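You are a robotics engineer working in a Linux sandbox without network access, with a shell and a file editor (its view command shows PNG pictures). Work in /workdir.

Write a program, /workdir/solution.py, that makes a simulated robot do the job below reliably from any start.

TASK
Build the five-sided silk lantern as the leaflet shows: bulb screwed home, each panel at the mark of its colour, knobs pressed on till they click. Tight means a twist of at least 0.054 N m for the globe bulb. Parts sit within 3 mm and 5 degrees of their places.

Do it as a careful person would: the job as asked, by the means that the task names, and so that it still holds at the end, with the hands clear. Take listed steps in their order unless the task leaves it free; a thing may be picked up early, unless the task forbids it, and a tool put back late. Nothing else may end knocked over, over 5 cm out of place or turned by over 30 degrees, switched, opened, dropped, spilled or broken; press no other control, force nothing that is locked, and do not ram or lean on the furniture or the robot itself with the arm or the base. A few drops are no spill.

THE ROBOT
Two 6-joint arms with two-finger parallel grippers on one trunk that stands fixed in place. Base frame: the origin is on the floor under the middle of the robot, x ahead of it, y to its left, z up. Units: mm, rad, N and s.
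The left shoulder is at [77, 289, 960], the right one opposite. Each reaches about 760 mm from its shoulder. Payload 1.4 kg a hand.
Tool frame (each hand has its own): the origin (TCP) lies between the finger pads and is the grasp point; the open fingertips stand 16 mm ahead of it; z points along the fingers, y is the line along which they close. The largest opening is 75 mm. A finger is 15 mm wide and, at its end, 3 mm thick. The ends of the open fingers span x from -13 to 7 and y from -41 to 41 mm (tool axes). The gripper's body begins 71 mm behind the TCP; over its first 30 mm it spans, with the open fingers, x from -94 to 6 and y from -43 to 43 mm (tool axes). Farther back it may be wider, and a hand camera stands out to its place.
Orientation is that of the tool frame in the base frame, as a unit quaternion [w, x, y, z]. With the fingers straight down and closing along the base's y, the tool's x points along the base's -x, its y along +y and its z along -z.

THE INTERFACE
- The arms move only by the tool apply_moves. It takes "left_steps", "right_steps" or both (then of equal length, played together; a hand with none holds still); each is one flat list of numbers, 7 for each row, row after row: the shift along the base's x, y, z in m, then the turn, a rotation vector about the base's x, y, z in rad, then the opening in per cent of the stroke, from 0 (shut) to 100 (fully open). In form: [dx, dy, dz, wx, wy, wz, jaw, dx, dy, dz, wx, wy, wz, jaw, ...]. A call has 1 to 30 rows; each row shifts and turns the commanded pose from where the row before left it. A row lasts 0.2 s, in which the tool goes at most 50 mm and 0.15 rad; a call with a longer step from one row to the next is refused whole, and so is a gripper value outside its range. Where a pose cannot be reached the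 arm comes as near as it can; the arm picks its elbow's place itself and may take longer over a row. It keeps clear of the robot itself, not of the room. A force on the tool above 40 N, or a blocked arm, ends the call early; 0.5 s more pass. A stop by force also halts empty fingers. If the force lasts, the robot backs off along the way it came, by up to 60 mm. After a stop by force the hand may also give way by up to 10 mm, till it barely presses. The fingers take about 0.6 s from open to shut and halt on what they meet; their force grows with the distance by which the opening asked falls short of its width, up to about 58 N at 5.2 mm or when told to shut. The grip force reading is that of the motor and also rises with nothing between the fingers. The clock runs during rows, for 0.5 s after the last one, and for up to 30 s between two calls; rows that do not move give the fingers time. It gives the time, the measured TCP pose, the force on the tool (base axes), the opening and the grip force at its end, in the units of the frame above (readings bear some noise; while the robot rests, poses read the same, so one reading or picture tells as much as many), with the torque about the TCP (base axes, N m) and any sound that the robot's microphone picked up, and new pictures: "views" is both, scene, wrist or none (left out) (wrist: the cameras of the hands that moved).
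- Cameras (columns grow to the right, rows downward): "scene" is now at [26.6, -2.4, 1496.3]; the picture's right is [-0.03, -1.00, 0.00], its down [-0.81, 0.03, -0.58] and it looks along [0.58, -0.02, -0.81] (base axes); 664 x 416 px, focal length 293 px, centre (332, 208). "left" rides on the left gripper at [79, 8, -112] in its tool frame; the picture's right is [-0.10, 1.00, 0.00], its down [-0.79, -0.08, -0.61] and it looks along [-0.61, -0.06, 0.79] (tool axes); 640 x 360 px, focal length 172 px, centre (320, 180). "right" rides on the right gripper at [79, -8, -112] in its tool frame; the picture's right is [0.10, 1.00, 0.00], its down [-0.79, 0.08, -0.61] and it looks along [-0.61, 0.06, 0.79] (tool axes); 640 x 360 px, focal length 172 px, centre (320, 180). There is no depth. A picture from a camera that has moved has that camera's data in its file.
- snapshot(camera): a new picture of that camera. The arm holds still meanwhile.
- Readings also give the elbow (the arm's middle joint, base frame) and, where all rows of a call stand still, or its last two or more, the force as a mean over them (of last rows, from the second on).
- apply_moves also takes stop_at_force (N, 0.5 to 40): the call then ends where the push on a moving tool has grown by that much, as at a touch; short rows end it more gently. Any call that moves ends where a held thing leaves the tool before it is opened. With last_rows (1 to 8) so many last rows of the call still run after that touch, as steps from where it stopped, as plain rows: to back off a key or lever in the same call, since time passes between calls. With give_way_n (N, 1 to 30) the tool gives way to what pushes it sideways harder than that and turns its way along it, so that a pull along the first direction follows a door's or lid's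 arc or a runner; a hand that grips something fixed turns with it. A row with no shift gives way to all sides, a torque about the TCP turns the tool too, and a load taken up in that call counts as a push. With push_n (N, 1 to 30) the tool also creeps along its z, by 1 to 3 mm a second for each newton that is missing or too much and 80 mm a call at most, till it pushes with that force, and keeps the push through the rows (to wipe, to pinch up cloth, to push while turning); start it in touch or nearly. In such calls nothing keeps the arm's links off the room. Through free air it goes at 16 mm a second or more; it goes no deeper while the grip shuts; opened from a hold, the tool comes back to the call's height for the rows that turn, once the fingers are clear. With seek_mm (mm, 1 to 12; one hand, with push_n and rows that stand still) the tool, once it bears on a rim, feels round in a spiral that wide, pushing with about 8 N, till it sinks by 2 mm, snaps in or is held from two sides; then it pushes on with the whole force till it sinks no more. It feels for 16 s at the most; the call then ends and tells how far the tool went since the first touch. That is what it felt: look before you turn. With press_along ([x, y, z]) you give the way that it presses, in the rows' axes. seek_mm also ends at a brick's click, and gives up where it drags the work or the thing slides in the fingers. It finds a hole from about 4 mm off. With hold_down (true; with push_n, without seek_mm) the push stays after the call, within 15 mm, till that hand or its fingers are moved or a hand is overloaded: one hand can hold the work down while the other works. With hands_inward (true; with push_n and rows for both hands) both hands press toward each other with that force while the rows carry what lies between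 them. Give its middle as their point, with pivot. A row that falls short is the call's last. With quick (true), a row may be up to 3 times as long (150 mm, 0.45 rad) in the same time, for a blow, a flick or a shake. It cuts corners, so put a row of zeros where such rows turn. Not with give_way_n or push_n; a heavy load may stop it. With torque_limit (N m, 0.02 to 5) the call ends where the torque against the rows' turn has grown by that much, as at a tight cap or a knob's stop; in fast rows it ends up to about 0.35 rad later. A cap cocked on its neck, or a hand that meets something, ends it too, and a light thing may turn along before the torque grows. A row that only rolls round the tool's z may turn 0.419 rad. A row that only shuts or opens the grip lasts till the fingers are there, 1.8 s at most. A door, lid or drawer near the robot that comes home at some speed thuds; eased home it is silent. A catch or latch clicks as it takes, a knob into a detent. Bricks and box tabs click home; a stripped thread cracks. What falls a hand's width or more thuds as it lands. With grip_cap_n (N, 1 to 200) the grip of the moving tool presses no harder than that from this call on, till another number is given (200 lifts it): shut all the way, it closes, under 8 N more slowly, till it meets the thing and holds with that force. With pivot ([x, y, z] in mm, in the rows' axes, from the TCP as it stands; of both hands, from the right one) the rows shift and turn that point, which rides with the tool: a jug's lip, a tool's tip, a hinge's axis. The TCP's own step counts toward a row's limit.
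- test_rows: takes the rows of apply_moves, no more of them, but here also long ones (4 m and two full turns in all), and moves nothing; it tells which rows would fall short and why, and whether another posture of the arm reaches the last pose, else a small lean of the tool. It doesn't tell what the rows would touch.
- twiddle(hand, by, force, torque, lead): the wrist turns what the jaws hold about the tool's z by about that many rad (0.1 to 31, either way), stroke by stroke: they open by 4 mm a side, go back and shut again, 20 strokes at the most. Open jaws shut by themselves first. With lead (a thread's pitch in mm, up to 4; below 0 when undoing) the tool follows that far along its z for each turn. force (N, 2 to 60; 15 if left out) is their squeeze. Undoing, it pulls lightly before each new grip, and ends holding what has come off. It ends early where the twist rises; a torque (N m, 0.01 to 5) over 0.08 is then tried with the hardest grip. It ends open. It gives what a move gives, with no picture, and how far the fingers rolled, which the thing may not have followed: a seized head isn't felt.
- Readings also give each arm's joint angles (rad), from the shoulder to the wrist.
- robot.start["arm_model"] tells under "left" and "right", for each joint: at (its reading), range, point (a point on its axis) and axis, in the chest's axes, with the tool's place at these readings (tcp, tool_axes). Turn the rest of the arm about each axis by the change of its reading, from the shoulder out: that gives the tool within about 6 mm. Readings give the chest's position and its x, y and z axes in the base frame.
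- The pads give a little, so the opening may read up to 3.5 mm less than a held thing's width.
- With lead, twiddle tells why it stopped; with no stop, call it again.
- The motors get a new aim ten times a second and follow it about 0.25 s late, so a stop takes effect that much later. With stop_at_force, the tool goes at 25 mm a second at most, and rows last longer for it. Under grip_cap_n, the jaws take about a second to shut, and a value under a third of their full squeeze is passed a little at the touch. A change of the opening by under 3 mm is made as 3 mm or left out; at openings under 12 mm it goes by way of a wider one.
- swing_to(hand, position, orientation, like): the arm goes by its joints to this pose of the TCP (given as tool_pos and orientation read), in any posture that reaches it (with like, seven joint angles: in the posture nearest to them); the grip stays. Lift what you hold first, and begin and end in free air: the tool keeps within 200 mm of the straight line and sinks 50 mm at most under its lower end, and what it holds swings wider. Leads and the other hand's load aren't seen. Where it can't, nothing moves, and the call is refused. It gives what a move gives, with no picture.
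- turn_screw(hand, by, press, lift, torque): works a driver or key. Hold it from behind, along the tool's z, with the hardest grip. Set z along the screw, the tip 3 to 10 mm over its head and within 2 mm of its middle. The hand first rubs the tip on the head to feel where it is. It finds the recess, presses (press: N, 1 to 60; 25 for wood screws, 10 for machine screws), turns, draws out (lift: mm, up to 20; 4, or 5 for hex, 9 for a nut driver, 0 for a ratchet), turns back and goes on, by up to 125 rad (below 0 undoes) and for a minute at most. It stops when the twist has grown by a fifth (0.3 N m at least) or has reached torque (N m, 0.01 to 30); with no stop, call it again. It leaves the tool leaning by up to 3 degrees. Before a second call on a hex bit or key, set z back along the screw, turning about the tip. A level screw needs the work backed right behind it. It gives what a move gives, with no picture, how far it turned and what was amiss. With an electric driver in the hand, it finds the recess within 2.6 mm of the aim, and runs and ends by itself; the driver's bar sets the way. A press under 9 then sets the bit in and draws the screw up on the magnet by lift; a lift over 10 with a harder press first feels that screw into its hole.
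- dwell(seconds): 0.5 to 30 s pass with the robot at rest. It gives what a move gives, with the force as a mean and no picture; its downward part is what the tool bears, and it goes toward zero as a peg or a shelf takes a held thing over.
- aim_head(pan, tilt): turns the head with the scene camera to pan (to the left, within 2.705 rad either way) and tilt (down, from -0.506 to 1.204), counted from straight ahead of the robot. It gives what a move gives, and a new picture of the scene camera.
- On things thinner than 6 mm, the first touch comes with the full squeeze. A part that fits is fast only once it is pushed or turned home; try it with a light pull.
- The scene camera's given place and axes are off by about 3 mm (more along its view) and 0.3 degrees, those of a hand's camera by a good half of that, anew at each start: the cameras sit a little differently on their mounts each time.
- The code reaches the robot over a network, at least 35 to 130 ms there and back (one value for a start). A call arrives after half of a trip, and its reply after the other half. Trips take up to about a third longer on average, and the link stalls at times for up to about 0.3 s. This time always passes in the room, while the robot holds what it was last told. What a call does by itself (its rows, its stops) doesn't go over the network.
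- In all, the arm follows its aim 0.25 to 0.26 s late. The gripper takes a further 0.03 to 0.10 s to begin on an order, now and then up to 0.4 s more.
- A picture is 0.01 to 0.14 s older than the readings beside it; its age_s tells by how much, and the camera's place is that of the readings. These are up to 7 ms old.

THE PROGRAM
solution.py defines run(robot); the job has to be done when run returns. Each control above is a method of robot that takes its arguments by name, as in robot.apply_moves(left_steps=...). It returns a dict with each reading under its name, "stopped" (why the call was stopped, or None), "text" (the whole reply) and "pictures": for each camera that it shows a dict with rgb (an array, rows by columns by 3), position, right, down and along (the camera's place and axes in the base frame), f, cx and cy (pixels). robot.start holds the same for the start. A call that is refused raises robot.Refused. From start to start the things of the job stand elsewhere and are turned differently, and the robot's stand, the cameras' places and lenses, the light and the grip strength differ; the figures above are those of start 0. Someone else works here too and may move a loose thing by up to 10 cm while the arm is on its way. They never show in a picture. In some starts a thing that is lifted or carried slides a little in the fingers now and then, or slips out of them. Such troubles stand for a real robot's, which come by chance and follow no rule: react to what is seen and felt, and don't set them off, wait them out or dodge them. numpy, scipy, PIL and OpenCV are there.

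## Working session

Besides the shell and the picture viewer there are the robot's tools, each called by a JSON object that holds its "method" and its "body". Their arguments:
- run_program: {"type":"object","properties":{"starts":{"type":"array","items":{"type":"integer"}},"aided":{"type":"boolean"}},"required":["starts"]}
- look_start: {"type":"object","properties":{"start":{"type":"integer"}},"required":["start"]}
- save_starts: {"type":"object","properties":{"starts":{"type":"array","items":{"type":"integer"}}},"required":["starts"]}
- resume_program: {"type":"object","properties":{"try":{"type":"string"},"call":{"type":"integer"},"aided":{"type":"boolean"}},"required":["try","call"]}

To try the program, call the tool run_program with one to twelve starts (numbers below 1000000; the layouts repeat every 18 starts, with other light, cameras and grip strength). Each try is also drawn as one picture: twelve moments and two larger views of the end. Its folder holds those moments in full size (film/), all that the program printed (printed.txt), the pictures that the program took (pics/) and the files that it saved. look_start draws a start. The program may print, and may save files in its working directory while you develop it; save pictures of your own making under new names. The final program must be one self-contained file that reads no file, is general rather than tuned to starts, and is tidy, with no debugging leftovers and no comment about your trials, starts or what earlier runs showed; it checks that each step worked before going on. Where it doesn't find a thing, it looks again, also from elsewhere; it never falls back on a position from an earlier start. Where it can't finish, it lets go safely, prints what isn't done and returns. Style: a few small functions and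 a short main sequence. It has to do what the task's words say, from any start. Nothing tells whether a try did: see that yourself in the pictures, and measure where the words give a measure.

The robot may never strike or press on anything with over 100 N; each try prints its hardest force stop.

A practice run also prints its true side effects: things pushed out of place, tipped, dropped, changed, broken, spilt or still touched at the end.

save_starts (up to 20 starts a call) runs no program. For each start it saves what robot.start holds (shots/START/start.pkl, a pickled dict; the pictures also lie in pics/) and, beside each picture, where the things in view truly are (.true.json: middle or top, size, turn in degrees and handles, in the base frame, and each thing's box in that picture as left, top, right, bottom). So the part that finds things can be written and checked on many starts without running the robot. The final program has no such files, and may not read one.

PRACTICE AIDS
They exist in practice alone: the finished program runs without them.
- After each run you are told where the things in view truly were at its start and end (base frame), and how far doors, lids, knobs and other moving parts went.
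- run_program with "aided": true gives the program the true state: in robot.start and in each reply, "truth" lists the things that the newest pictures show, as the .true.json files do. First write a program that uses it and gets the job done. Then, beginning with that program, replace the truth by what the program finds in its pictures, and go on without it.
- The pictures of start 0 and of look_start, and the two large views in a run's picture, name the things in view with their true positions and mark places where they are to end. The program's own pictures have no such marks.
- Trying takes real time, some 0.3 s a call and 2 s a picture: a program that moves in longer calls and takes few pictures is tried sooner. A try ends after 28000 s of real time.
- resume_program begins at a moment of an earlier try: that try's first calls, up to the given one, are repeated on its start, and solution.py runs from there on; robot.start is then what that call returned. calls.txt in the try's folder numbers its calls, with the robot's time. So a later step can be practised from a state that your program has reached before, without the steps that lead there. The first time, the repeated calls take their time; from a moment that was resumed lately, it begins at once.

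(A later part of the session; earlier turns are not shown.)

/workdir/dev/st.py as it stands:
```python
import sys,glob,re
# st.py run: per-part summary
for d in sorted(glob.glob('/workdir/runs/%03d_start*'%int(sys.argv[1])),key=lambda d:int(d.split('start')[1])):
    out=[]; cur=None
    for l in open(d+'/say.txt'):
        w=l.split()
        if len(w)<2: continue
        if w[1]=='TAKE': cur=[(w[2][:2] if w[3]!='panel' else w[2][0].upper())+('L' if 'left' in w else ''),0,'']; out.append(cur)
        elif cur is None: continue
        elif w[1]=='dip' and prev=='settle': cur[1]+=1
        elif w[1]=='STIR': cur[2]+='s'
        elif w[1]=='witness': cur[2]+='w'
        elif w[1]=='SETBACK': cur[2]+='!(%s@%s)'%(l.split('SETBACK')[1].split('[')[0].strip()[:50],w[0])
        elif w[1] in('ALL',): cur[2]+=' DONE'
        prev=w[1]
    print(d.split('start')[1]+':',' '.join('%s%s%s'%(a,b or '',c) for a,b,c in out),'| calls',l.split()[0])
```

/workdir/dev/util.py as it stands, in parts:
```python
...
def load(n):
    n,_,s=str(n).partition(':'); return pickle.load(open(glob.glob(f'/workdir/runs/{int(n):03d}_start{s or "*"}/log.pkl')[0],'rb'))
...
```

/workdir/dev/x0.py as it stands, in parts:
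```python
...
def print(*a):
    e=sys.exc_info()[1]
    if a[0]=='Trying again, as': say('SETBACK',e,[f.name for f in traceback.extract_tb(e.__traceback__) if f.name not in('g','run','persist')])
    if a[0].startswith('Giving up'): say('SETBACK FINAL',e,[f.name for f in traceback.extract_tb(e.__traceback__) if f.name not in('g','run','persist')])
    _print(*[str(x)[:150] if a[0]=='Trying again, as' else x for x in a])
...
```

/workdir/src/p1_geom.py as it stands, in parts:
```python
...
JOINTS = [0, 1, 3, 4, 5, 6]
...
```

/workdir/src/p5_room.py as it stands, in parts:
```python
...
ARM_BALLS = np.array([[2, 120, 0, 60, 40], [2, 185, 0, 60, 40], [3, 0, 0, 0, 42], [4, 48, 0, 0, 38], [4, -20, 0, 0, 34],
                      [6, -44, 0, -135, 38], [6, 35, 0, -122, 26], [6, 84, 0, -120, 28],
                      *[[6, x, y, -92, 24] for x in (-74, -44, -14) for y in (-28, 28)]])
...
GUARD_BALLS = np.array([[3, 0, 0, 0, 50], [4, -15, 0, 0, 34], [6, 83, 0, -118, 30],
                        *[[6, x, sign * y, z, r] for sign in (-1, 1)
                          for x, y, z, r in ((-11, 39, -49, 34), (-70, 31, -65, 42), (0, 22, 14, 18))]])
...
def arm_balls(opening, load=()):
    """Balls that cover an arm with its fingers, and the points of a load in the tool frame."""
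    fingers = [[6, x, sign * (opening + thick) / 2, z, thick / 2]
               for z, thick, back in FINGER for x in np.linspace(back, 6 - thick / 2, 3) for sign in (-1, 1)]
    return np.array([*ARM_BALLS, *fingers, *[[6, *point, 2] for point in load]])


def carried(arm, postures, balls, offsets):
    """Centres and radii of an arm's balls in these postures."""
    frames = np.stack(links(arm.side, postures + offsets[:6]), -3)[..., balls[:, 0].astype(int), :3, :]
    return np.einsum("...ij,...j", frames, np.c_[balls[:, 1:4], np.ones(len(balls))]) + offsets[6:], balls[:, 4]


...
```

```bash
cd /workdir; cat dev/util.py | head -80; python dev/st.py 39; grep -n -i "other arm" runs/039_start10/say.txt runs/039_start2/say.txt | cut -c1-420 | head -20
```

```text
import sys,glob,pickle,os,json,time
_src=''.join(open(f).read() for f in sorted(glob.glob('/workdir/src/p*.py')))
exec(compile(_src,'src','exec'))
np.set_printoptions(precision=2,suppress=True,linewidth=180)
def overlay(pic,items,sc=3,box=None,gamma=0.7,rad=6):
    im=cv2.resize((255*(pic.rgb[:,:,::-1]/255.)**gamma).astype(np.uint8),None,fx=sc,fy=sc,interpolation=cv2.INTER_CUBIC)
    for k,P in enumerate(items):
        if isinstance(P,tuple): P=P[0].outline(P[1],pic.eye,P[2] if len(P)>2 else ())[0]
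        for u in pic.pixels(np.array(P,float).reshape(-1,3)):
            if np.all(np.abs(u)<5000): cv2.circle(im,tuple(((u+.5)*sc*8-4).astype(int)),rad,[(0,255,0),(0,0,255),(255,255,0),(255,0,255)][k%4],-1,cv2.LINE_AA,3)
    if box is not None: box=[int(max(b,0)) for b in box]; im=im[box[1]*sc:box[3]*sc,box[0]*sc:box[2]*sc]
    return im
def sheet(ims,cols,name='/workdir/tmp/a.png'):
    H=max(i.shape[0] for i in ims); W=max(i.shape[1] for i in ims); rows=(len(ims)+cols-1)//cols
    g=np.zeros((rows*H,cols*W,3),np.uint8)
    for k,i in enumerate(ims): g[k//cols*H:k//cols*H+i.shape[0],k%cols*W:k%cols*W+i.shape[1]]=i
    cv2.imwrite(name,g)
def load(n):
    n,_,s=str(n).partition(':'); return pickle.load(open(glob.glob(f'/workdir/runs/{int(n):03d}_start{s or "*"}/log.pkl')[0],'rb'))
def truth_base(t): return upright(t['centre'],rad(t['yaw']+90))@shift(-10.13,0,-30)
def shots(n):
    out=[]
    last={}
    for r in load(n):
        last.update({k:v for k,v in r.items() if k.endswith('opening')})
        if 'cam' in r:
            p=Picture(r['pictures'][r['arm']]); p.pose=r['cam']; p.r=r; p.tool=r['tool']; p.occ=gripper_shape(last[r['arm']+'_opening']).solids(r['tool'],1.0); out.append(p)
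    return out
def fitparams(fn,par,views,free,reaches=(3,2,1.5,1.5,1.2,1.2),sig=(3,3,3,2,2,2),verbose=True):
    """views: list of [pic, pose, others]; poses are refitted (weak prior); par dict; free names"""
    n=len(free); exp=[v[1].copy() for v in views]
    for reach in reaches:
        H=np.eye(n)*1e-2; g=np.zeros(n); keepers=[]; tot=0; ok=0; ss=0
        S=fn(**par); Sd=[fn(**{**par,k:par[k]+1e-3}) for k in free]
        for v,e in zip(views,exp):
            pic,P,oth=v; pts,tan,lay=S.outline(P,pic.eye,oth); px,nr=pic.outward(pts,tan); keep=pic.contains(px)
            D=[]
            for s in Sd:
                p2=s.outline(P,pic.eye,oth)[0]
                if len(p2)!=len(pts):
                    from scipy.spatial import cKDTree; p2=p2[cKDTree(p2).query(pts)[1]]
                D.append((((pic.pixels(p2)-px)*nr).sum(1)/1e-3).clip(-20,20))
            D=np.array(D).T[keep]
            f=Fit.__new__(Fit); f.pose=P; A,gap,ql=f.measure(pic,oth,S,reach)
            w=(ql>0.08)/(1+(gap/(0.4*reach))**2)**2/0.25
            pr=np.linalg.inv(spread(sig)); Hpp=A.T*w@A+pr; bp=A.T@(w*gap)+pr@twist_to(P,e); Hpd=A.T*w@D
            Hi=np.linalg.inv(Hpp); H+=D.T*w@D-Hpd.T@Hi@Hpd; g+=D.T@(w*gap)-Hpd.T@Hi@bp; keepers.append((Hi,bp,Hpd))
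            good=(ql>0.08)&(np.abs(gap)<0.6); tot+=len(gap); ok+=good.sum(); ss+=(gap[good]**2).sum()
        d=np.linalg.solve(H,g)
        for k,x in zip(free,d): par[k]+=x
        for v,(Hi,bp,Hpd) in zip(views,keepers): v[1]=nudged(v[1],Hi@(bp-Hpd@d))
    if verbose: print({k:(round(float(par[k]),2),round(float(s),2)) for k,s in zip(free,np.sqrt(np.diag(np.linalg.inv(H))))},ok,tot,round((ss/max(ok,1))**.5,2))
    return par
def probe(pic,pts):
    px=pic.pixels(np.array(pts,float)).round().astype(int); return np.array(tones(cv2.blur(pic.rgb,(3,3))[px[:,1],px[:,0]])).T

def picture_of(r,cam=None):
    d=dict(list(r['pictures'].values())[0]); d['rgb']=cv2.imdecode(d['rgb'],1); p=Picture(d)
    if cam is not None: p.pose=cam
    return p
def cases(run,key=''):
    for r in load(run):
        for c in r.get('refit',[]):
            if key in c['tag']:
                get=lambda n: globals()[n] if isinstance(n,str) else globals()[n[0]][n[1]]
                yield dict(c,n=r['n'],pic=picture_of(r,c['cam']),shape=Group(*[(get(n),at) for n,at in c['members']]),others=[o.astype(float) for o in c['others']],truth=r.get('truth'))
if os.path.exists('/workdir/tmp/a.png'): os.remove('/workdir/tmp/a.png')
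def ck_room(run,tag):
    import io,zlib,base64
    L=load(run); st=[r['ck'][tag] for r in L if tag in r.get('ck',{})][-1]
    named={k:v for k,v in globals().items() if isinstance(v,(Shape,Kind))}; named.update({('PANELS',c):s for c,s in PANELS.items()}); named.update(robot=None,reply=None,none=None)
    class U(pickle.Unpickler):
        def persistent_load(s,k): return globals()[k[1]] if k[0]=='class' else named[k]
    return U(io.BytesIO(zlib.decompress(base64.b85decode(st[1])))).load()
2: buL1w po1 po1 po1 po2 po1 Y1 B1 G1 R1 P1 ri1 kn3w!(the right arm was stopped: out of reach@548)!(a call was refused: it found no way there; nothing@548)!(the right arm was stopped: out of reach@551)!(a call was refused: it found no way there; nothing@551) knL11w!(the knob does not click@690)!(the knob does not click@720)!(the knob does not click@751)!(the knob does not click@780)!(the knob does not click@809)!(the knob does not click@838)!(FINAL the knob does not click@866)!(no way for the left arm@869)!(no way for the left arm@869)!(no way for the left arm@869)!(no way for the left arm@869)!(no way for the left arm@869)!(no way for the left arm@869) | calls 869
3: buL1w!(the bulb has turned in the fingers@43)w po1 po1 po1 po1 po1 Y1 B1 G1 R1 P1 ri1 kn1 kn1 kn1 kn1 knL1 DONE | calls 697
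6: buL2w!(the bulb has turned in the fingers@41)w!(the bulb is not home@86) bu!(the bulb is not where it was@89) bu!(the bulb is not where it was@95)!(no grasp takes the bulb to its place@99)!(no grasp takes the bulb to its place@99)!(FINAL no grasp takes the bulb to its place@99) | calls 99
10: buL1w!(the left arm was stopped: out of reach@66)!(a call was refused: it found no way there; nothing@66)!(a call was refused: it found no way there; nothing@66)!(the left arm was stopped: out of reach@67)!(a call was refused: it found no way there; nothing@67)!(a call was refused: it found no way there; nothing@67)!(FINAL the left arm was stopped: out of reach@68)!(a call was refused: it found no way there; nothing@68)!(a call was refused: it found no way there; nothing@68)!(the left arm was stopped: out of reach@69)!(a call was refused: it found no way there; nothing@69)!(a call was refused: it found no way there; nothing@69)!(the left arm was stopped: out of reach@70) | calls 70
runs/039_start10/say.txt:54:66   [apply_moves]  left hand out of reach, approached as far as the arm can: row 4 (row 4: the arm would meet the other arm; short by 29.0 mm and 0.105 rad)
runs/039_start10/say.txt:58:67   [apply_moves]  left hand out of reach, approached as far as the arm can: row 1 (row 1: the arm would meet the other arm; short by 37.0 mm and 0.122 rad)
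runs/039_start10/say.txt:62:68   [apply_moves]  left hand out of reach, approached as far as the arm can: row 1 (row 1: the arm would meet the other arm; short by 37.0 mm and 0.122 rad)
runs/039_start10/say.txt:66:69   [apply_moves]  left hand out of reach, approached as far as the arm can: row 1 (row 1: the arm would meet the other arm; short by 36.0 mm and 0.122 rad)
runs/039_start10/say.txt:70:70   [apply_moves]  left hand out of reach, approached as far as the arm can: row 1 (row 1: the arm would meet the other arm; short by 38.0 mm and 0.122 rad)
runs/039_start2/say.txt:347:548   [apply_moves]  right hand out of reach, approached as far as the arm can: row 1 (row 1: the arm would meet the other arm; short by 13.0 mm and 0.035 rad)
runs/039_start2/say.txt:350:551   [apply_moves]  right hand out of reach, approached as far as the arm can: row 1 (row 1: the arm would meet the other arm; short by 16.0 mm and 0.035 rad)
```

```bash
cd /workdir; cat dev/a56.py; cat dev/a33.py; cat dev/ov.py
```

```text
from util import *
from scipy.optimize import least_squares
B,Fr=pickle.load(open('/workdir/tmp/body.pkl','rb'))
Q=np.array([(b[0]+b[1])/2 for b in B]); J=np.array([b[2] for b in B])*.75; QF=np.array([f[0] for f in Fr]); JF=np.array([f[1] for f in Fr])*.75
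sd=lambda d: np.linalg.norm(np.maximum(d,0),axis=-1)+np.minimum(d.max(-1),0)
def dist(c,p):
    return np.minimum(sd(np.stack([c[...,0]-p[0],c[...,2]-p[1],c[...,1]-p[2]],-1)),sd(np.stack([np.hypot(c[...,0]-60,c[...,1]-300)-p[3],c[...,2]-p[4]],-1)))
S0=[(6,-3,48,-45,30,1),(6,-80,40,-85,30,1),(6,84,8,-120,30,0),(6,-44,0,-135,45,0),(4,-20,0,0,40,0),(3,0,0,0,50,0),(2,185,0,60,45,0)]
def gaps(Q,J,p):
    F=links(1,Q); out=[]
    for k,(l,*_,sym) in enumerate(S0):
        x,y,z,r=p[6+4*k:10+4*k]
        out.append(np.min([dist(F[l][:,:3,:3]@np.array([x,s*y,z])+F[l][:,:3,3],p)-r for s in((-1,1) if sym else (1,))],0))
    out.append(np.min([dist(np.einsum('nij,nj->ni',F[6][:,:3,:3],np.c_[0*J,s*(J/2+2),0*J+14])+F[6][:,:3,3],p)-p[5] for s in(-1,1)],0))
    return np.array(out).T
p0=np.r_[140,850,340,60,1010,25,np.array([s[1:5] for s in S0]).ravel()].astype(float)
f=lambda p: np.r_[gaps(Q,J,p).min(1),np.minimum(gaps(QF,JF,p).min(1),0),0.08*(p-p0)]
p=least_squares(f,p0,loss='soft_l1',f_scale=3).x
print(p[:6].round(1)); print(p[6:].reshape(-1,4).round()); g=gaps(Q,J,p); print(np.percentile(g.min(1),[0,2,10,50,90,98,100]).round(1), np.bincount(g.argmin(1))); print(np.percentile(gaps(QF,JF,p).min(1),[0,5,20]))
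# my own model with a changed trunk
class A: side=1; offsets=np.zeros(9)
for px,pz in ((138,865),(160,865),(165,870),(170,870)):
    T=Shape().body(box_corners((-300,px),(-380,380),(600,pz))).body(np.r_[polygon(12,66,800),polygon(12,66,1030)]+[60,300,0])
    g=np.array([(lambda c,r:(T.distance(np.eye(4),c)-r).min())(*arm_balls(A,q[None],j)) for q,j in zip(Q,J)]); print(px,pz,np.percentile(g,[0,2,10,50,90,98,100]).round())
from util import *
import util
class Fake:
    Refused=Exception
    def __init__(s,f):
        s.L=pickle.load(open(f,'rb')); s.start=s.L[0]; s.r=next(r for r in s.L if r['call']=='aim_head')
    def aim_head(s,**k): return s.r
def fake_room(f):
    room=Room(Fake(f)); room.parked={'left','right'}; return room
def saved_room(s):
    room=fake_room(f'/workdir/runs/021_start{s}/log.pkl'); d=pickle.load(open(f'/workdir/tmp/room{s}.pkl','rb')); room.leaflet=d['leaflet']; room.table=d['table']; room.furniture+=[Thing('leaflet',LEAFLET_STAND,room.leaflet),Thing("furniture", furniture_shape(), room.table)]; stock(room)
    for t,(n,P) in zip(room.things,d['things']):
        t.name,t.pose=n,P
        if n.endswith(' panel'): t.shape=PANELS[n.split()[0]]
    room.marks=d['marks']; return room
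if __name__=='__main__':
  ims=[]; _bf=util.best_fit
  def bf(*a,**k):
    f=_bf(*a,**k); sh.append('%.2f'%(f[1])); return f
  util.best_fit=bf
  for s in map(int,sys.argv[2:]):
    room=fake_room(glob.glob(f'/workdir/runs/{int(sys.argv[1]):03d}_start{s}/log.pkl')[0]); t=time.time(); sh=[]; survey(room); T=room.robot.r['truth']
    room.leaflet=room.furniture[1].pose; pickle.dump(dict(leaflet=room.leaflet,table=room.table,things=[(t.name,t.pose) for t in room.things],marks=room.marks),open(f'/workdir/tmp/room{s}.pkl','wb'))
    out=[]
    for th in room.things:
        c={'base':[10.13,0,30],'ring':[0,0,5],'bulb':[0,0,32.5],'post':[0,0,58],'knob':[0,0,10]}.get(th.name,[0,0,55])
        key=th.name.split()[0] if 'rack' not in th.name else 'xx'; tt=[x for x in T if key in x['name'] and (key!='bulb' or 'globe' in x['name'])]
        if tt and key not in('post','knob','ring'):
            d=min(np.linalg.norm(place(th.pose@r,np.array(c,float))[:2]-x['centre'][:2]) for x in tt for r in (spins(5) if key=='base' else spins(1))); out.append('%s%.0f'%(key[0:2],d))
    tb=truth_base([x for x in T if 'base' in x['name']][0]); k0=round((heading(tb[:3,0])-heading(room.base.pose[:3,0]))/FIFTH)
    print(s,' '.join(sh),'|',' '.join(out),''.join(room.marks[(k+k0)%5][0] for k in range(5)),'%.0fs'%(time.time()-t))
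    p=Picture(room.robot.r['pictures']['scene']); c=p.pixels(place(room.leaflet,np.array([-180.,-200,0])))
    ims.append(overlay(p,[(th.shape,th.pose,room.solids(th)) for th in room.things],2,(c[0]-130,c[1]-70,c[0]+130,c[1]+90),rad=4))
  sheet(ims,3,'/workdir/tmp/a%s.png'%sys.argv[2])
from util import *
# ov.py run[:start] cols scale box|- call[n|e]...   n: no overlay, e: expected too
Lg=load(sys.argv[1]); box=None if sys.argv[4]=='-' else [int(x) for x in sys.argv[4].split(',')]; sc=int(sys.argv[3]); ims=[]
for c in sys.argv[5:]:
    r=[r for r in Lg if r.get('n',0)<=int(c.rstrip('ne')) and r['pictures']][-1]; rgb=cv2.imdecode(list(r['pictures'].values())[0]['rgb'],1)
    im=cv2.resize((255*(rgb[:,:,::-1]/255.)**.75).astype(np.uint8),None,fx=sc,fy=sc,interpolation=cv2.INTER_CUBIC)
    for k,(n,px,ex) in enumerate(r.get('fits',[]) if 'n' not in c else []):
        for P,col in ([(ex,(255,255,255))] if 'e' in c else [])+[(px,[(0,255,0),(0,0,255),(255,255,0),(255,0,255)][k%4])]:
            for u in P:
                if np.all(np.abs(u)<5000): cv2.circle(im,tuple(((u+.5)*sc*8-4).astype(int)),6,col,-1,cv2.LINE_AA,3)
    if box: im=im[box[1]*sc:box[3]*sc,box[0]*sc:box[2]*sc].copy()
    cv2.putText(im,str(r['n']),(5,15),0,.5,(0,255,255)); ims.append(im)
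sheet(ims,int(sys.argv[2]))
```

```bash
cd /workdir; cat > dev/a63.py <<'E'
from util import *
class A:
    def __init__(s,side): s.side=side
def qs(r,name): return np.array(r[name+'_joint angles'])[JOINTS]
for run,ns in (('39:10',(60,63,65,66,67)),('39:2',(545,547,548,551))):
    L=load(run)
    for r in L:
        if r['n'] in ns and 'left_joint angles' in r:
            ql,qr=qs(r,'left'),qs(r,'right')
            out=[]
            for nm,B in (('arm',lambda o: arm_balls(o)),('guard',lambda o: np.r_[GUARD_BALLS,ARM_BALLS[:2],[[2,0,0,0,45],[2,60,0,60,40],[1,0,0,130,45]]])):
                bl,br=B(r['left_opening']),B(r['right_opening'])
                cl,rl=carried(A(1),ql,bl,np.zeros(9)); cr,rr=carried(A(-1),qr,br,np.zeros(9))
                G=np.linalg.norm(cl[:,None]-cr,axis=2)-rl[:,None]-rr; i,j=np.unravel_index(G.argmin(),G.shape)
                out+= [nm,'%.0f'%G.min(),bl[i],br[j]]
            print(run,r['n'],r['call'],r['left_tool_pos'],r['right_tool_pos'],*out)
E
cd dev; python a63.py; sed -n 30,56p ../runs/039_start10/say.txt | cut -c1-200; ls; cat e1[0-9].py | grep -n "test_rows" | head
```

```text
39:10 60 apply_moves [350.1, -49.1, 842.2] [410.6, -110.4, 916.7] arm 31 [   6.   84.    0. -120.   28.] [  6.   -62.    39.55 -48.    11.5 ] guard 9 [   6   83    0 -118   30] [  6 -70  31 -65  42]
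39:10 63 apply_moves [313.6, -54.3, 884.2] [411.0, -110.0, 916.8] arm 55 [ 6.    4.5  28.35 14.5   1.5 ] [ 6.   -6.   29.55 14.5   1.5 ] guard 27 [   6   83    0 -118   30] [  6 -70  31 -65  42]
39:10 65 dwell [313.5, -54.2, 884.4] [411.0, -110.0, 916.8] arm 54 [ 6.    4.5  28.35 14.5   1.5 ] [ 6.   -6.   29.55 14.5   1.5 ] guard 27 [   6   83    0 -118   30] [  6 -70  31 -65  42]
39:10 66 apply_moves [388.4, 42.6, 909.0] [411.1, -109.9, 916.8] arm 23 [ 4. 48.  0.  0. 38.] [  6. -74.  28. -92.  24.] guard 19 [  6 -70  31 -65  42] [  6 -70  31 -65  42]
39:10 67 apply_moves [387.7, 42.8, 908.5] [411.2, -109.9, 916.8] arm 23 [ 4. 48.  0.  0. 38.] [  6. -74.  28. -92.  24.] guard 20 [  6 -70  31 -65  42] [  6 -70  31 -65  42]
39:2 545 apply_moves [396.3, -71.2, 997.5] [280.1, -156.1, 948.3] arm 26 [  6. -74. -28. -92.  24.] [ 4. 48.  0.  0. 38.] guard 28 [  6 -11 -39 -49  34] [  6 -11  39 -49  34]
39:2 548 apply_moves [396.4, -71.2, 997.6] [280.3, -156.0, 948.4] arm 26 [  6. -74. -28. -92.  24.] [ 4. 48.  0.  0. 38.] guard 27 [  6 -11 -39 -49  34] [  6 -11  39 -49  34]
39:2 551 apply_moves [396.6, -71.3, 997.7] [280.4, -156.2, 948.3] arm 26 [  6. -74. -28. -92.  24.] [ 4. 48.  0.  0. 38.] guard 28 [  6 -11 -39 -49  34] [  6 -11  39 -49  34]
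33     l see bulb 39/0.95 [-4.4 -4.0 -4.2 -0.2 0.5 1.6] 
36     l see bulb 41/1.00 [1.7 -0.9 -0.3 0.0 0.0 2.2] 
39   gripped 39.4 [-0.4 0.0 -2.1 0.0 -0.0 -0.0] F [-1.1 -0.2 0.6]
41     l held bulb 21/0.51 [-0.5 -0.2 -0.6 0.0 -0.3 0.0] 
43   witness at [-46.3 199.2 122.6] lean 39
44     l see base 216/0.89 [0.1 -2.5 6.4 -1.0 -0.3 -0.4] 
45     r see base 269/0.87 [-1.2 -2.4 -3.9 -0.4 0.2 -0.1] 
45     r held bulb 29/0.91 [1.1 -2.0 1.8 1.6 1.1 1.2] 
45     l held bulb 34/0.83 [-0.8 0.1 -0.2 -0.0 -0.4 -0.0] 
48    glide [0.4 -3.2 10.0 -1.1 -0.1 -0.1] F [-0.2 2.0 -0.7] o 39.4
49     l see base 208/0.89 [-1.7 -1.1 -0.0 -0.1 0.1 -0.1] 
50     r see base 247/0.82 [1.2 0.8 0.4 0.1 -0.2 0.1] 
50     r held bulb 31/0.86 [0.2 -0.2 0.1 0.1 0.5 0.1] 
50     l held bulb 38/0.93 [0.6 0.0 0.9 -0.0 1.0 -0.0] 
54    settle [0.5 -1.2 5.1 -0.8 -0.0 -0.0] F [-0.8 0.8 -1.3] o 39.4
55    dip [0.5 -1.3 5.1 -0.9 0.0 -0.0] F [-0.3 0.9 -0.6] o 39.4
58    dip [-0.1 -1.2 0.6 -1.2 0.1 -0.2] F [0.6 -0.2 2.1] o 39.4
59    glide [-0.3 -1.0 0.8 -0.9 0.3 -0.5] F [2.1 3.0 3.0] o 39.4
60    bear [-0.2 -1.5 0.5 -0.9 0.3 -0.7] F [0.5 2.2 3.9] o 39.4
61    bear [-0.5 -1.1 1.0 -0.8 0.4 -0.7] F [0.8 2.1 1.2] o 39.4
64     l see base 295/0.92 [0.3 -0.3 0.9 -0.2 0.2 -0.1] 
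64     l see bulb 40/0.98 [0.1 -0.0 0.1 0.0 0.1 0.0] 
64    truth bulb [0.3 0.5 84.0] y163 t0;
65 CHECKPOINT s3
66   [apply_moves]  left hand out of reach, approached as far as the arm can: row 4 (row 4: the arm would meet the other arm; short by 29.0 mm and 0.105 rad)
66 SETBACK the left arm was stopped: out of reach ['screw_bulb', 'go', 'park', 'travel', 'travel', 'follow', 'follow', 'play']
66 SETBACK a call was refused: it found no way there; nothing moved ['back_off', 'anchor', 'call']
a1.py
a10.py
a11.py
a12.py
a13.py
a14.py
a15.py
a16.py
a17.py
a18.py
a19.py
a2.py
a20.py
a21.py
a22.py
a23.py
a24.py
a25.py
a26.py
a27.py
a28.py
a29.py
a3.py
a30.py
a31.py
a32.py
a33.py
a34.py
a35.py
a36.py
a37.py
a38.py
a39.py
a4.py
a40.py
a41.py
a42.py
a43.py
a44.py
a45.py
a46.py
a47.py
a48.py
a5.py
a50.py
a51.py
a52.py
a53.py
a54.py
a55.py
a56.py
a57.py
a58.py
a59.py
a6.py
a60.py
a61.py
a62.py
a63.py
a7.py
a8.py
a9.py
dry.py
e1.py
e10.py
e11.py
e12.py
e13.py
e14.py
e15.py
e16.py
e17.py
e18.py
e19.py
e2.py
e20.py
e3.py
e4.py
e5.py
e6.py
e7.py
e8.py
e9.py
ed.py
k2.py
kin.py
lib0.py
mk.sh
mont.py
ov.py
pics.py
st.py
t.py
t1.txt
util.py
vis0.py
x0.py
125:        try: r=raw.test_rows(left_steps=[float(v) for v in t]+[jaw]+[-0.009,0,0,0,0,0,jaw]*(m-1))
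```

```bash
cd /workdir; awk '$1>=490 && $1<=640' runs/039_start2/say.txt | cut -c1-130 | head -150
```

```text
491    settle [-0.1 0.8 22.9 -0.1 -0.1 -0.1] F [-0.5 0.7 0.6] o 34.0
492    dip [1.4 -0.4 12.2 -1.7 -1.3 -0.1] F [0.6 0.1 -0.1] o 34.0
493    dip [1.8 -0.9 4.5 -2.7 -2.0 -0.1] F [-0.5 -0.4 0.1] o 34.0
494    glide [-0.4 0.7 0.3 -0.1 0.1 -0.1] F [-0.3 2.1 1.8] o 34.0
495    bear [-0.2 0.4 0.2 -0.1 0.1 -0.1] F [-1.0 1.7 2.8] o 34.0
496    bear [-0.2 0.5 0.3 -0.1 0.1 -0.1] F [-0.7 1.3 0.5] o 34.0
499     r see base 453/0.75 [0.1 0.8 -0.0 0.1 0.0 -0.0] 
499     r see ring 259/0.97 [-0.1 -0.1 0.0 0.0 0.2 0.0] 
499    truth ring [-6.3 5.2 150.0] y54 t0;
500 CHECKPOINT s16
500 TAKE knob right cost 0.5 lean 0 0 [315.4 145.5 740.0]
502     r see knob 25/0.76 [-2.4 2.3 0.5 0.1 -0.0 0.1] 
505     r see knob 34/0.76 [-1.8 1.0 0.4 0.0 -0.0 0.1] 
515   table felt dz -4.6 F [2.1 1.5 -0.7]
516     r see knob 36/0.82 [-1.6 2.2 0.4 0.1 -0.0 0.1] 
520   gripped 17.6 [0.2 0.0 0.9 0.0 -0.0 0.0] F [-0.1 -0.1 -0.1]
522     r held knob 34/0.89 [0.1 -0.0 -0.0 -0.0 -0.0 -0.0] 
524     r see ring 159/0.70 [0.9 -3.1 -7.7 -0.6 -1.6 -0.7] 
524     r held knob 28/0.74 [0.0 0.1 -0.0 -0.0 -0.0 0.0] 
528    glide [0.4 0.9 12.8 -0.4 -0.1 -0.0] F [-0.9 -0.2 0.2] o 17.6
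529     r see ring 131/0.58 [-0.2 1.0 0.0 0.0 -0.1 -0.0] 
529     r held knob 26/0.68 [0.2 0.0 0.0 -0.0 0.0 0.0] 
531    settle [0.5 0.7 12.2 -0.5 -0.0 0.0] F [0.6 -1.0 -0.1] o 17.6
532    dip [0.0 -0.7 5.6 -2.1 0.1 0.0] F [-0.1 -0.7 3.1] o 17.6
533    dip [-1.1 0.8 5.4 -2.6 0.5 0.0] F [0.7 -1.6 7.4] o 17.6
534    dip [-2.5 1.1 10.0 -2.1 0.5 0.0] F [0.4 0.2 -0.4] o 17.6
535    glide [-0.6 2.2 17.0 0.3 -0.0 -0.1] F [0.3 1.5 0.2] o 17.6
536     r see ring 129/0.61 [0.3 -0.6 0.2 -0.1 -0.2 -0.1] 
536     r held knob 22/0.55 [-0.2 -0.0 -0.0 -0.0 -0.0 -0.0] 
539    settle [2.4 2.0 16.8 0.2 0.1 -0.1] F [0.2 1.9 0.7] o 17.6
540    dip [-0.1 4.0 14.8 -1.0 1.0 -0.1] F [1.6 -1.3 10.5] o 17.6
541    dip [-1.3 4.0 14.9 -1.6 1.4 -0.1] F [0.6 -2.0 9.3] o 17.6
542    dip [-0.4 3.9 12.8 -1.9 1.6 -0.1] F [1.0 -1.4 4.5] o 17.6
543    glide [4.1 2.2 15.3 0.2 0.1 -0.1] F [0.8 1.3 0.0] o 17.6
544    glide [2.1 3.4 37.6 0.3 -0.1 -0.4] F [1.0 -0.4 -2.1] o 17.6
545   witness at [-141.9 146.3 122.6] lean 30
546     r see ring 179/0.81 [1.0 -0.8 1.7 0.2 0.9 0.2] 
547     l see ring 268/0.89 [3.3 3.3 -2.0 -0.1 1.0 0.6] 
547     l held knob 18/0.75 [-0.5 0.0 0.8 -0.0 0.1 0.0] 
547     r held knob 27/0.71 [0.1 -0.0 -0.0 -0.0 -0.0 0.0] 
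547    settle [0.4 0.8 34.6 1.0 -0.7 -0.6] F [-0.3 -0.1 -2.0] o 17.6
548   [apply_moves]  right hand out of reach, approached as far as the arm can: row 1 (row 1: the arm would meet the other arm; sh
548 SETBACK the right arm was stopped: out of reach ['set_knob', 'build_in', 'bring', 'put', 'enter', 'glide', 'follow', 'follow',
548 SETBACK a call was refused: it found no way there; nothing moved ['back_off', 'anchor', 'call']
551   [apply_moves]  right hand out of reach, approached as far as the arm can: row 1 (row 1: the arm would meet the other arm; sh
551 SETBACK the right arm was stopped: out of reach ['back_off', 'withdraw', 'glide', 'follow', 'follow', 'play']
551 SETBACK a call was refused: it found no way there; nothing moved ['back_off', 'anchor', 'call']
553     r held knob 28/0.74 [0.1 -0.1 -0.0 -0.0 -0.0 0.0] 
556     r see ring 193/0.89 [-1.9 1.2 -0.0 0.1 0.6 0.2] 
556     r held knob 26/0.68 [0.2 0.1 -0.0 -0.0 -0.0 -0.0] 
557    settle [0.5 0.4 33.8 -0.5 0.0 90.2] F [0.3 -1.5 -0.5] o 17.6
558    glide [-1.2 0.7 14.5 0.1 0.3 0.5] F [-0.1 0.3 0.5] o 17.6
559     r see ring 174/0.92 [0.5 -0.2 0.1 0.2 0.3 0.0] 
559     r held knob 26/0.65 [0.1 0.1 0.0 -0.0 -0.0 -0.0] 
563    settle [1.2 0.3 12.4 0.0 -0.6 0.0] F [-0.3 0.0 0.4] o 17.6
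564    dip [-0.1 -0.0 5.3 -0.2 1.0 -0.0] F [-0.1 -0.8 0.3] o 17.6
565    dip [-1.7 -0.2 0.7 -0.3 2.1 -0.0] F [-0.5 -0.6 3.6] o 17.6
566    glide [-0.6 0.2 0.8 0.0 -0.2 -0.0] F [1.0 0.5 2.1] o 17.6
567    bear [-0.6 0.2 0.3 0.0 -0.4 0.0] F [0.9 0.2 7.4] o 17.6
568    bear [-0.5 0.2 0.1 0.0 -0.6 0.0] F [1.6 0.1 12.2] o 17.6
569   [apply_moves]  heard: snap
569    bear [-0.4 -0.4 -1.0 -0.1 -0.9 0.0] F [1.5 -0.1 14.2] o 17.6
570    bear [-0.8 -0.1 -0.3 -0.1 -0.8 -0.0] F [0.3 -0.1 1.6] o 17.6
572    truth
572 CHECKPOINT s17
572 TAKE knob left cost 0.9 lean 20 20 [322.2 241.7 740.0]
575     l see knob 35/0.80 [-1.6 -0.1 0.1 -0.0 0.1 -0.0] 
581     l see knob 36/0.82 [-0.7 -0.7 -0.3 0.1 0.1 -0.0] 
590   table felt dz 0.9 F [0.7 0.6 -0.6]
591     l see knob 32/0.73 [2.5 -1.1 0.1 -0.1 -0.2 0.0] 
597   gripped 18.0 [-0.5 0.0 -1.8 0.0 0.6 0.0] F [-0.5 -0.6 -0.2]
599     l held knob 34/0.79 [-0.0 -0.1 -0.0 0.0 0.0 0.0] 
601     l see ring 149/0.58 [-1.6 5.0 3.6 0.2 1.9 -1.2] 
601     l held knob 32/0.76 [0.1 -0.1 -0.0 0.0 0.0 -0.0] 
606    glide [4.5 2.0 11.4 -0.3 -0.5 0.1] F [1.7 0.7 0.4] o 18.0
607     l see ring 138/0.66 [-0.4 0.6 0.4 -0.1 0.1 -0.2] 
607     l held knob 33/0.77 [-0.2 0.0 -0.0 -0.0 -0.0 -0.0] 
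614    settle [2.8 1.4 10.5 -0.2 0.1 0.2] F [1.6 0.8 0.4] o 18.0
615    dip [3.0 1.4 5.8 -0.3 0.6 0.2] F [-2.1 0.1 2.6] o 18.0
616    dip [7.5 2.2 5.6 -0.6 0.1 0.2] F [-3.8 -0.9 4.5] o 18.0
618    dip [7.3 2.9 11.8 -0.6 -1.2 0.2] F [-1.4 -0.1 -1.5] o 18.0
619    glide [5.7 3.0 11.2 -0.5 -0.9 0.3] F [2.3 1.5 0.5] o 18.0
620     l see ring 135/0.64 [0.7 1.0 0.2 0.0 -0.1 -0.1] 
620     l held knob 32/0.74 [-0.1 0.0 -0.0 -0.0 -0.0 0.0] 
627    settle [1.1 1.4 9.5 -0.5 0.4 0.2] F [0.3 0.1 -0.4] o 18.0
628    dip [2.1 1.4 7.7 -0.6 0.4 0.1] F [-2.3 -0.6 3.7] o 18.0
629    dip [6.4 2.3 7.5 -1.0 -0.0 -0.0] F [-3.5 -1.7 3.5] o 18.0
630    dip [7.2 2.6 11.2 -0.9 -0.7 0.1] F [-0.9 -0.4 -0.6] o 18.0
631    glide [1.9 2.9 7.9 -0.6 0.0 0.4] F [2.4 2.1 0.4] o 18.0
632    glide [7.2 3.1 36.6 -0.3 -1.5 0.4] F [-0.1 0.5 -1.2] o 18.0
633   witness at [0.3 -214.2 119.0] lean 20
634     l see ring 171/0.66 [-0.1 -0.7 1.4 -0.1 0.0 -0.1] 
635     r see ring 297/0.92 [-0.8 -1.6 0.1 -0.3 -1.7 1.2] 
635     r held knob 0/0.00 [0.0 0.0 0.0 0.0 0.0 0.0] BAD
635     l held knob 34/0.79 [0.2 0.1 0.0 -0.0 0.0 0.0] 
639    settle [2.9 2.4 37.3 -0.7 -0.3 0.3] F [0.8 0.0 0.6] o 18.0
640    glide [4.8 2.8 10.7 -0.5 -0.4 0.3] F [3.4 0.7 0.5] o 18.0
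```

```bash
cd /workdir; awk '$1>=520' runs/039_start3/say.txt | cut -c1-130 | head -130
```

```text
523    glide [-0.1 1.2 14.0 0.3 -0.2 -0.1] F [-0.7 -0.1 -0.1] o 17.3
524     r see ring 187/0.92 [0.0 0.7 -0.7 0.4 -0.0 0.1] 
524     r held knob 14/0.56 [-0.1 -0.0 -0.0 0.0 -0.0 0.0] 
529    settle [0.4 -0.8 13.1 0.5 -0.1 0.0] F [-0.1 -0.4 0.9] o 17.3
530    dip [0.3 1.7 4.6 2.7 -0.1 0.1] F [0.7 1.3 0.1] o 17.3
532    dip [-0.5 1.7 0.6 3.8 0.1 0.1] F [0.3 1.6 4.2] o 17.3
533    glide [-0.2 -0.2 2.4 -0.2 0.0 -0.1] F [-0.1 -1.0 0.0] o 17.3
534    bear [1.7 1.1 -0.2 0.0 -0.5 -0.0] F [-0.1 -1.1 4.9] o 17.3
535    bear [2.0 1.7 -1.0 0.0 -0.6 -0.0] F [0.4 -1.1 8.5] o 17.3
536   [apply_moves]  heard: snap
536    bear [2.5 1.3 -2.3 -0.1 -0.8 0.1] F [0.1 -1.4 10.8] o 17.3
537    bear [0.7 0.4 -0.4 -0.4 -0.2 -0.0] F [-0.0 -0.5 -0.2] o 17.3
539    truth knob [-59.2 42.0 165.0] y86 t0;
539 CHECKPOINT s17
539 TAKE knob right cost 0.7 lean 0 1 [255.4 10.0 740.1]
541     r see knob 28/0.62 [1.1 1.7 1.4 0.2 -0.1 -0.0] 
543     r see knob 27/0.59 [-0.2 -0.4 0.5 0.0 -0.0 0.0] 
548   table felt dz -0.8 F [0.1 0.7 -0.6]
549     r see knob 28/0.64 [0.2 -0.3 1.4 0.1 -0.0 0.0] 
551   gripped 17.5 [0.1 0.0 1.8 0.0 0.1 0.0] F [0.2 0.9 -0.3]
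553     r held knob 32/0.84 [-0.5 0.0 -0.0 -0.0 -0.0 0.0] 
555     r see ring 188/0.87 [-1.5 -2.3 -2.3 0.2 -0.4 0.2] 
555     r held knob 29/0.76 [0.0 -0.0 -0.0 0.0 -0.0 0.0] 
556    glide [-0.8 0.4 15.6 0.2 0.0 -0.3] F [0.6 0.4 1.0] o 17.5
557     r see ring 174/0.86 [0.1 0.0 -0.7 -0.0 0.1 0.0] 
557     r held knob 30/0.79 [-0.0 0.0 -0.0 0.0 0.0 -0.0] 
563    settle [0.5 -1.0 15.4 -0.3 -0.1 -0.0] F [-0.1 -0.4 0.3] o 17.5
564    dip [-1.1 1.3 5.9 1.8 1.1 -0.1] F [-1.4 1.4 -0.0] o 17.5
567    dip [-1.6 0.9 1.2 2.9 2.1 -0.1] F [-0.1 -0.1 4.5] o 17.5
568    glide [-0.3 -0.3 2.1 -0.1 -0.0 -0.2] F [1.9 -0.9 0.4] o 17.5
569    bear [0.0 0.4 1.3 -0.2 -0.3 -0.2] F [0.9 -1.4 6.4] o 17.5
570    bear [0.1 0.7 0.9 -0.2 -0.3 -0.1] F [0.7 -1.5 9.1] o 17.5
571    bear [-0.0 1.1 0.4 -0.2 -0.4 -0.1] F [0.6 -1.6 12.6] o 17.5
572    bear [-0.3 1.5 0.0 -0.4 -0.5 -0.1] F [0.7 -1.5 15.1] o 17.5
573   [apply_moves]  heard: snap
573    bear [-0.2 1.1 -1.2 -0.5 -0.5 -0.1] F [0.6 -1.2 17.0] o 17.5
574    bear [-0.9 0.7 0.6 -0.7 -0.4 0.0] F [0.2 -0.2 0.5] o 17.5
576    truth knob [-59.1 -43.2 165.0] y-45 t0; knob [-59.2 42.0 165.0] y86 t0;
576 CHECKPOINT s18
576 TAKE knob right cost 0.5 lean 0 0 [258.8 110.5 740.1]
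578     r see knob 38/0.84 [0.7 2.2 2.4 0.3 -0.1 0.0] 
580     r see knob 39/0.85 [-1.5 0.2 1.4 0.0 -0.0 0.0] 
588   table felt dz 1.2 F [1.1 2.6 -1.0]
589     r see knob 31/0.67 [0.6 1.2 2.8 0.3 -0.1 -0.0] 
592   gripped 16.9 [0.6 0.0 4.3 0.0 0.2 0.0] F [-0.7 -1.6 -0.0]
594     r held knob 32/0.86 [2.1 -0.1 0.0 0.0 0.0 -0.0] 
596     r see ring 203/0.80 [-2.4 -1.4 -2.9 -0.7 0.1 0.1] 
596     r held knob 30/0.83 [-0.3 -0.3 -0.0 0.0 0.0 -0.0] 
599    glide [-0.2 -0.5 16.2 -0.3 -0.0 -0.0] F [0.6 0.6 0.7] o 16.9
600     r see ring 185/0.78 [0.6 0.2 -0.9 0.0 0.1 -0.2] 
600     r held knob 29/0.81 [0.2 0.1 -0.0 -0.0 0.0 0.0] 
603    settle [0.2 1.8 15.8 0.4 -0.0 -0.1] F [-0.0 0.3 0.5] o 16.9
604    dip [0.1 -0.7 4.4 -1.8 0.0 -0.1] F [1.5 -0.8 -0.1] o 16.9
605    dip [-0.5 -0.6 3.2 -2.0 0.2 -0.1] F [-0.6 -1.5 3.7] o 16.9
606    glide [-0.1 0.2 4.3 0.5 0.0 0.0] F [-0.2 1.6 3.2] o 16.9
607    bear [0.3 -0.5 2.9 0.4 -0.1 0.3] F [-0.2 1.4 9.2] o 16.9
608    bear [0.4 -0.9 2.4 0.4 -0.1 0.3] F [-0.0 1.4 11.5] o 16.9
609    bear [0.5 -1.9 1.8 0.3 -0.2 0.3] F [-0.3 1.5 14.4] o 16.9
610   [apply_moves]  heard: snap
610    bear [0.7 -3.6 0.4 0.0 -0.2 0.3] F [-0.5 1.6 16.7] o 16.9
611    bear [-0.1 -2.5 3.4 0.4 0.0 0.3] F [-0.2 0.0 1.5] o 16.9
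613    truth knob [-58.7 -42.3 165.0] y-46 t0; knob [-59.2 42.0 165.0] y86 t0;
613 CHECKPOINT s19
613 TAKE knob right cost 1.0 lean 10 10 [205.7 62.5 740.1]
615     r see knob 25/0.89 [-1.4 4.5 -0.3 0.2 -0.1 0.1] 
619     r see knob 26/0.93 [-0.0 -0.0 -0.4 -0.0 0.0 -0.0] 
625   table felt dz -1.8 F [1.2 1.4 -1.2]
626     r see knob 20/0.61 [-0.4 0.4 -0.9 -0.1 0.0 0.0] 
629   gripped 18.2 [0.2 0.0 3.1 0.0 0.0 0.0] F [-0.8 -1.4 0.9]
631     r held knob 20/0.67 [0.4 0.1 -0.0 -0.0 0.0 0.0] 
633     r see ring 230/0.79 [0.9 0.5 0.6 0.8 0.1 -0.1] 
633     r held knob 17/0.55 [-0.2 -0.0 -0.0 0.0 -0.0 0.0] 
636    glide [0.1 -1.1 16.6 0.2 -0.2 0.1] F [-0.3 -0.4 0.3] o 18.2
637     r see ring 194/0.79 [-0.1 -0.1 -0.5 -0.0 -0.1 -0.0] 
637     r held knob 20/0.65 [-0.4 0.1 -0.0 -0.0 -0.0 0.0] 
644    settle [0.5 0.5 14.6 0.1 -0.1 0.1] F [0.4 -0.5 0.1] o 18.2
645    dip [0.6 -1.1 6.3 -1.4 -0.2 0.1] F [-0.5 -1.5 -0.0] o 18.2
646    dip [0.6 -2.5 1.0 -2.4 -0.2 0.1] F [0.3 -0.2 0.2] o 18.2
647    glide [0.4 -0.5 0.6 -0.1 -0.0 0.1] F [1.8 2.2 0.5] o 18.2
648    bear [1.2 -1.9 -1.3 -0.3 -0.3 0.1] F [0.2 1.9 7.7] o 18.2
649    bear [1.6 -2.5 -1.9 -0.1 -0.4 0.1] F [0.1 1.1 9.6] o 18.2
650    bear [1.6 -2.8 -2.5 0.0 -0.4 0.1] F [0.4 1.7 12.6] o 18.2
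651    bear [1.6 -3.4 -3.2 -0.1 -0.4 0.1] F [0.3 1.3 14.6] o 18.2
652   [apply_moves]  heard: snap
652    bear [2.1 -4.3 -4.4 -0.2 -0.6 0.1] F [0.1 1.5 16.2] o 18.2
653    bear [0.3 -2.9 -0.8 0.3 0.0 0.1] F [0.0 -0.3 -0.6] o 18.2
655    truth knob [-59.1 -43.2 165.0] y-46 t0; knob [21.7 68.7 165.0] y-84 t0; knob [-59.2 42.0 165.0] y86 t0;
655 CHECKPOINT s20
655 TAKE knob left cost 3.1 lean 30 30 [192.8 256.5 740.1]
658     l see knob 24/0.86 [0.5 7.1 -1.3 0.3 -0.0 0.0] 
661     l see knob 22/0.79 [-0.8 -1.0 -0.8 0.1 0.0 0.0] 
668   table felt dz -3.3 F [0.8 -0.1 -0.9]
669     l see knob 22/0.79 [1.3 0.1 -0.4 -0.0 -0.1 0.0] 
674   gripped 17.8 [1.0 0.0 -1.8 0.0 0.3 0.0] F [0.8 0.6 1.1]
676     l held knob 22/0.88 [0.7 -0.4 0.0 0.0 0.0 -0.0] 
678     l see ring 144/0.89 [2.9 0.7 1.3 -0.5 -0.7 -0.2] 
678     l held knob 13/0.52 [0.2 -0.2 0.0 0.0 0.0 -0.0] 
680    glide [-0.9 -1.8 10.6 -0.9 -0.1 0.0] F [-1.3 3.0 -0.4] o 17.8
681     l see ring 103/0.77 [-1.9 -1.3 0.9 -0.1 -0.2 -0.4] 
681     l held knob 16/0.64 [0.2 -0.0 0.0 0.0 0.0 -0.0] 
684    settle [0.2 -0.1 9.4 -0.3 -0.0 -0.0] F [-0.8 3.5 0.4] o 17.8
685    dip [0.2 -0.8 7.6 -0.6 -0.0 0.0] F [0.4 -0.4 0.1] o 17.8
687    dip [0.2 -1.7 1.4 -1.3 -0.1 0.0] F [0.5 -1.2 -0.4] o 17.8
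688    glide [-1.0 -0.2 2.1 -0.2 0.5 0.1] F [-0.4 3.2 1.2] o 17.8
689    bear [0.0 -1.1 -0.4 0.1 0.3 0.0] F [0.6 1.7 7.7] o 17.8
690    bear [-0.2 -1.7 -1.3 -0.1 0.4 0.1] F [0.2 0.6 10.2] o 17.8
691    bear [0.1 -2.5 -2.3 -0.3 0.3 0.1] F [1.0 -0.9 11.4] o 17.8
692    bear [0.1 -2.8 -2.8 -0.4 0.3 0.1] F [0.5 0.5 14.2] o 17.8
693   [apply_moves]  heard: snap
693    bear [0.6 -3.5 -4.3 -0.6 0.1 -0.1] F [0.8 0.5 17.6] o 17.8
694    bear [0.6 -1.9 0.9 0.2 0.1 -0.1] F [0.2 -1.8 -2.2] o 17.8
696    truth knob [-58.7 -42.3 165.0] y-46 t0; knob [21.7 68.7 165.0] y-84 t0; knob [-59.2 42.0 165.0] y86 t0;
696 CHECKPOINT s21
697 CHECKPOINT s22
697 ALL DONE
```

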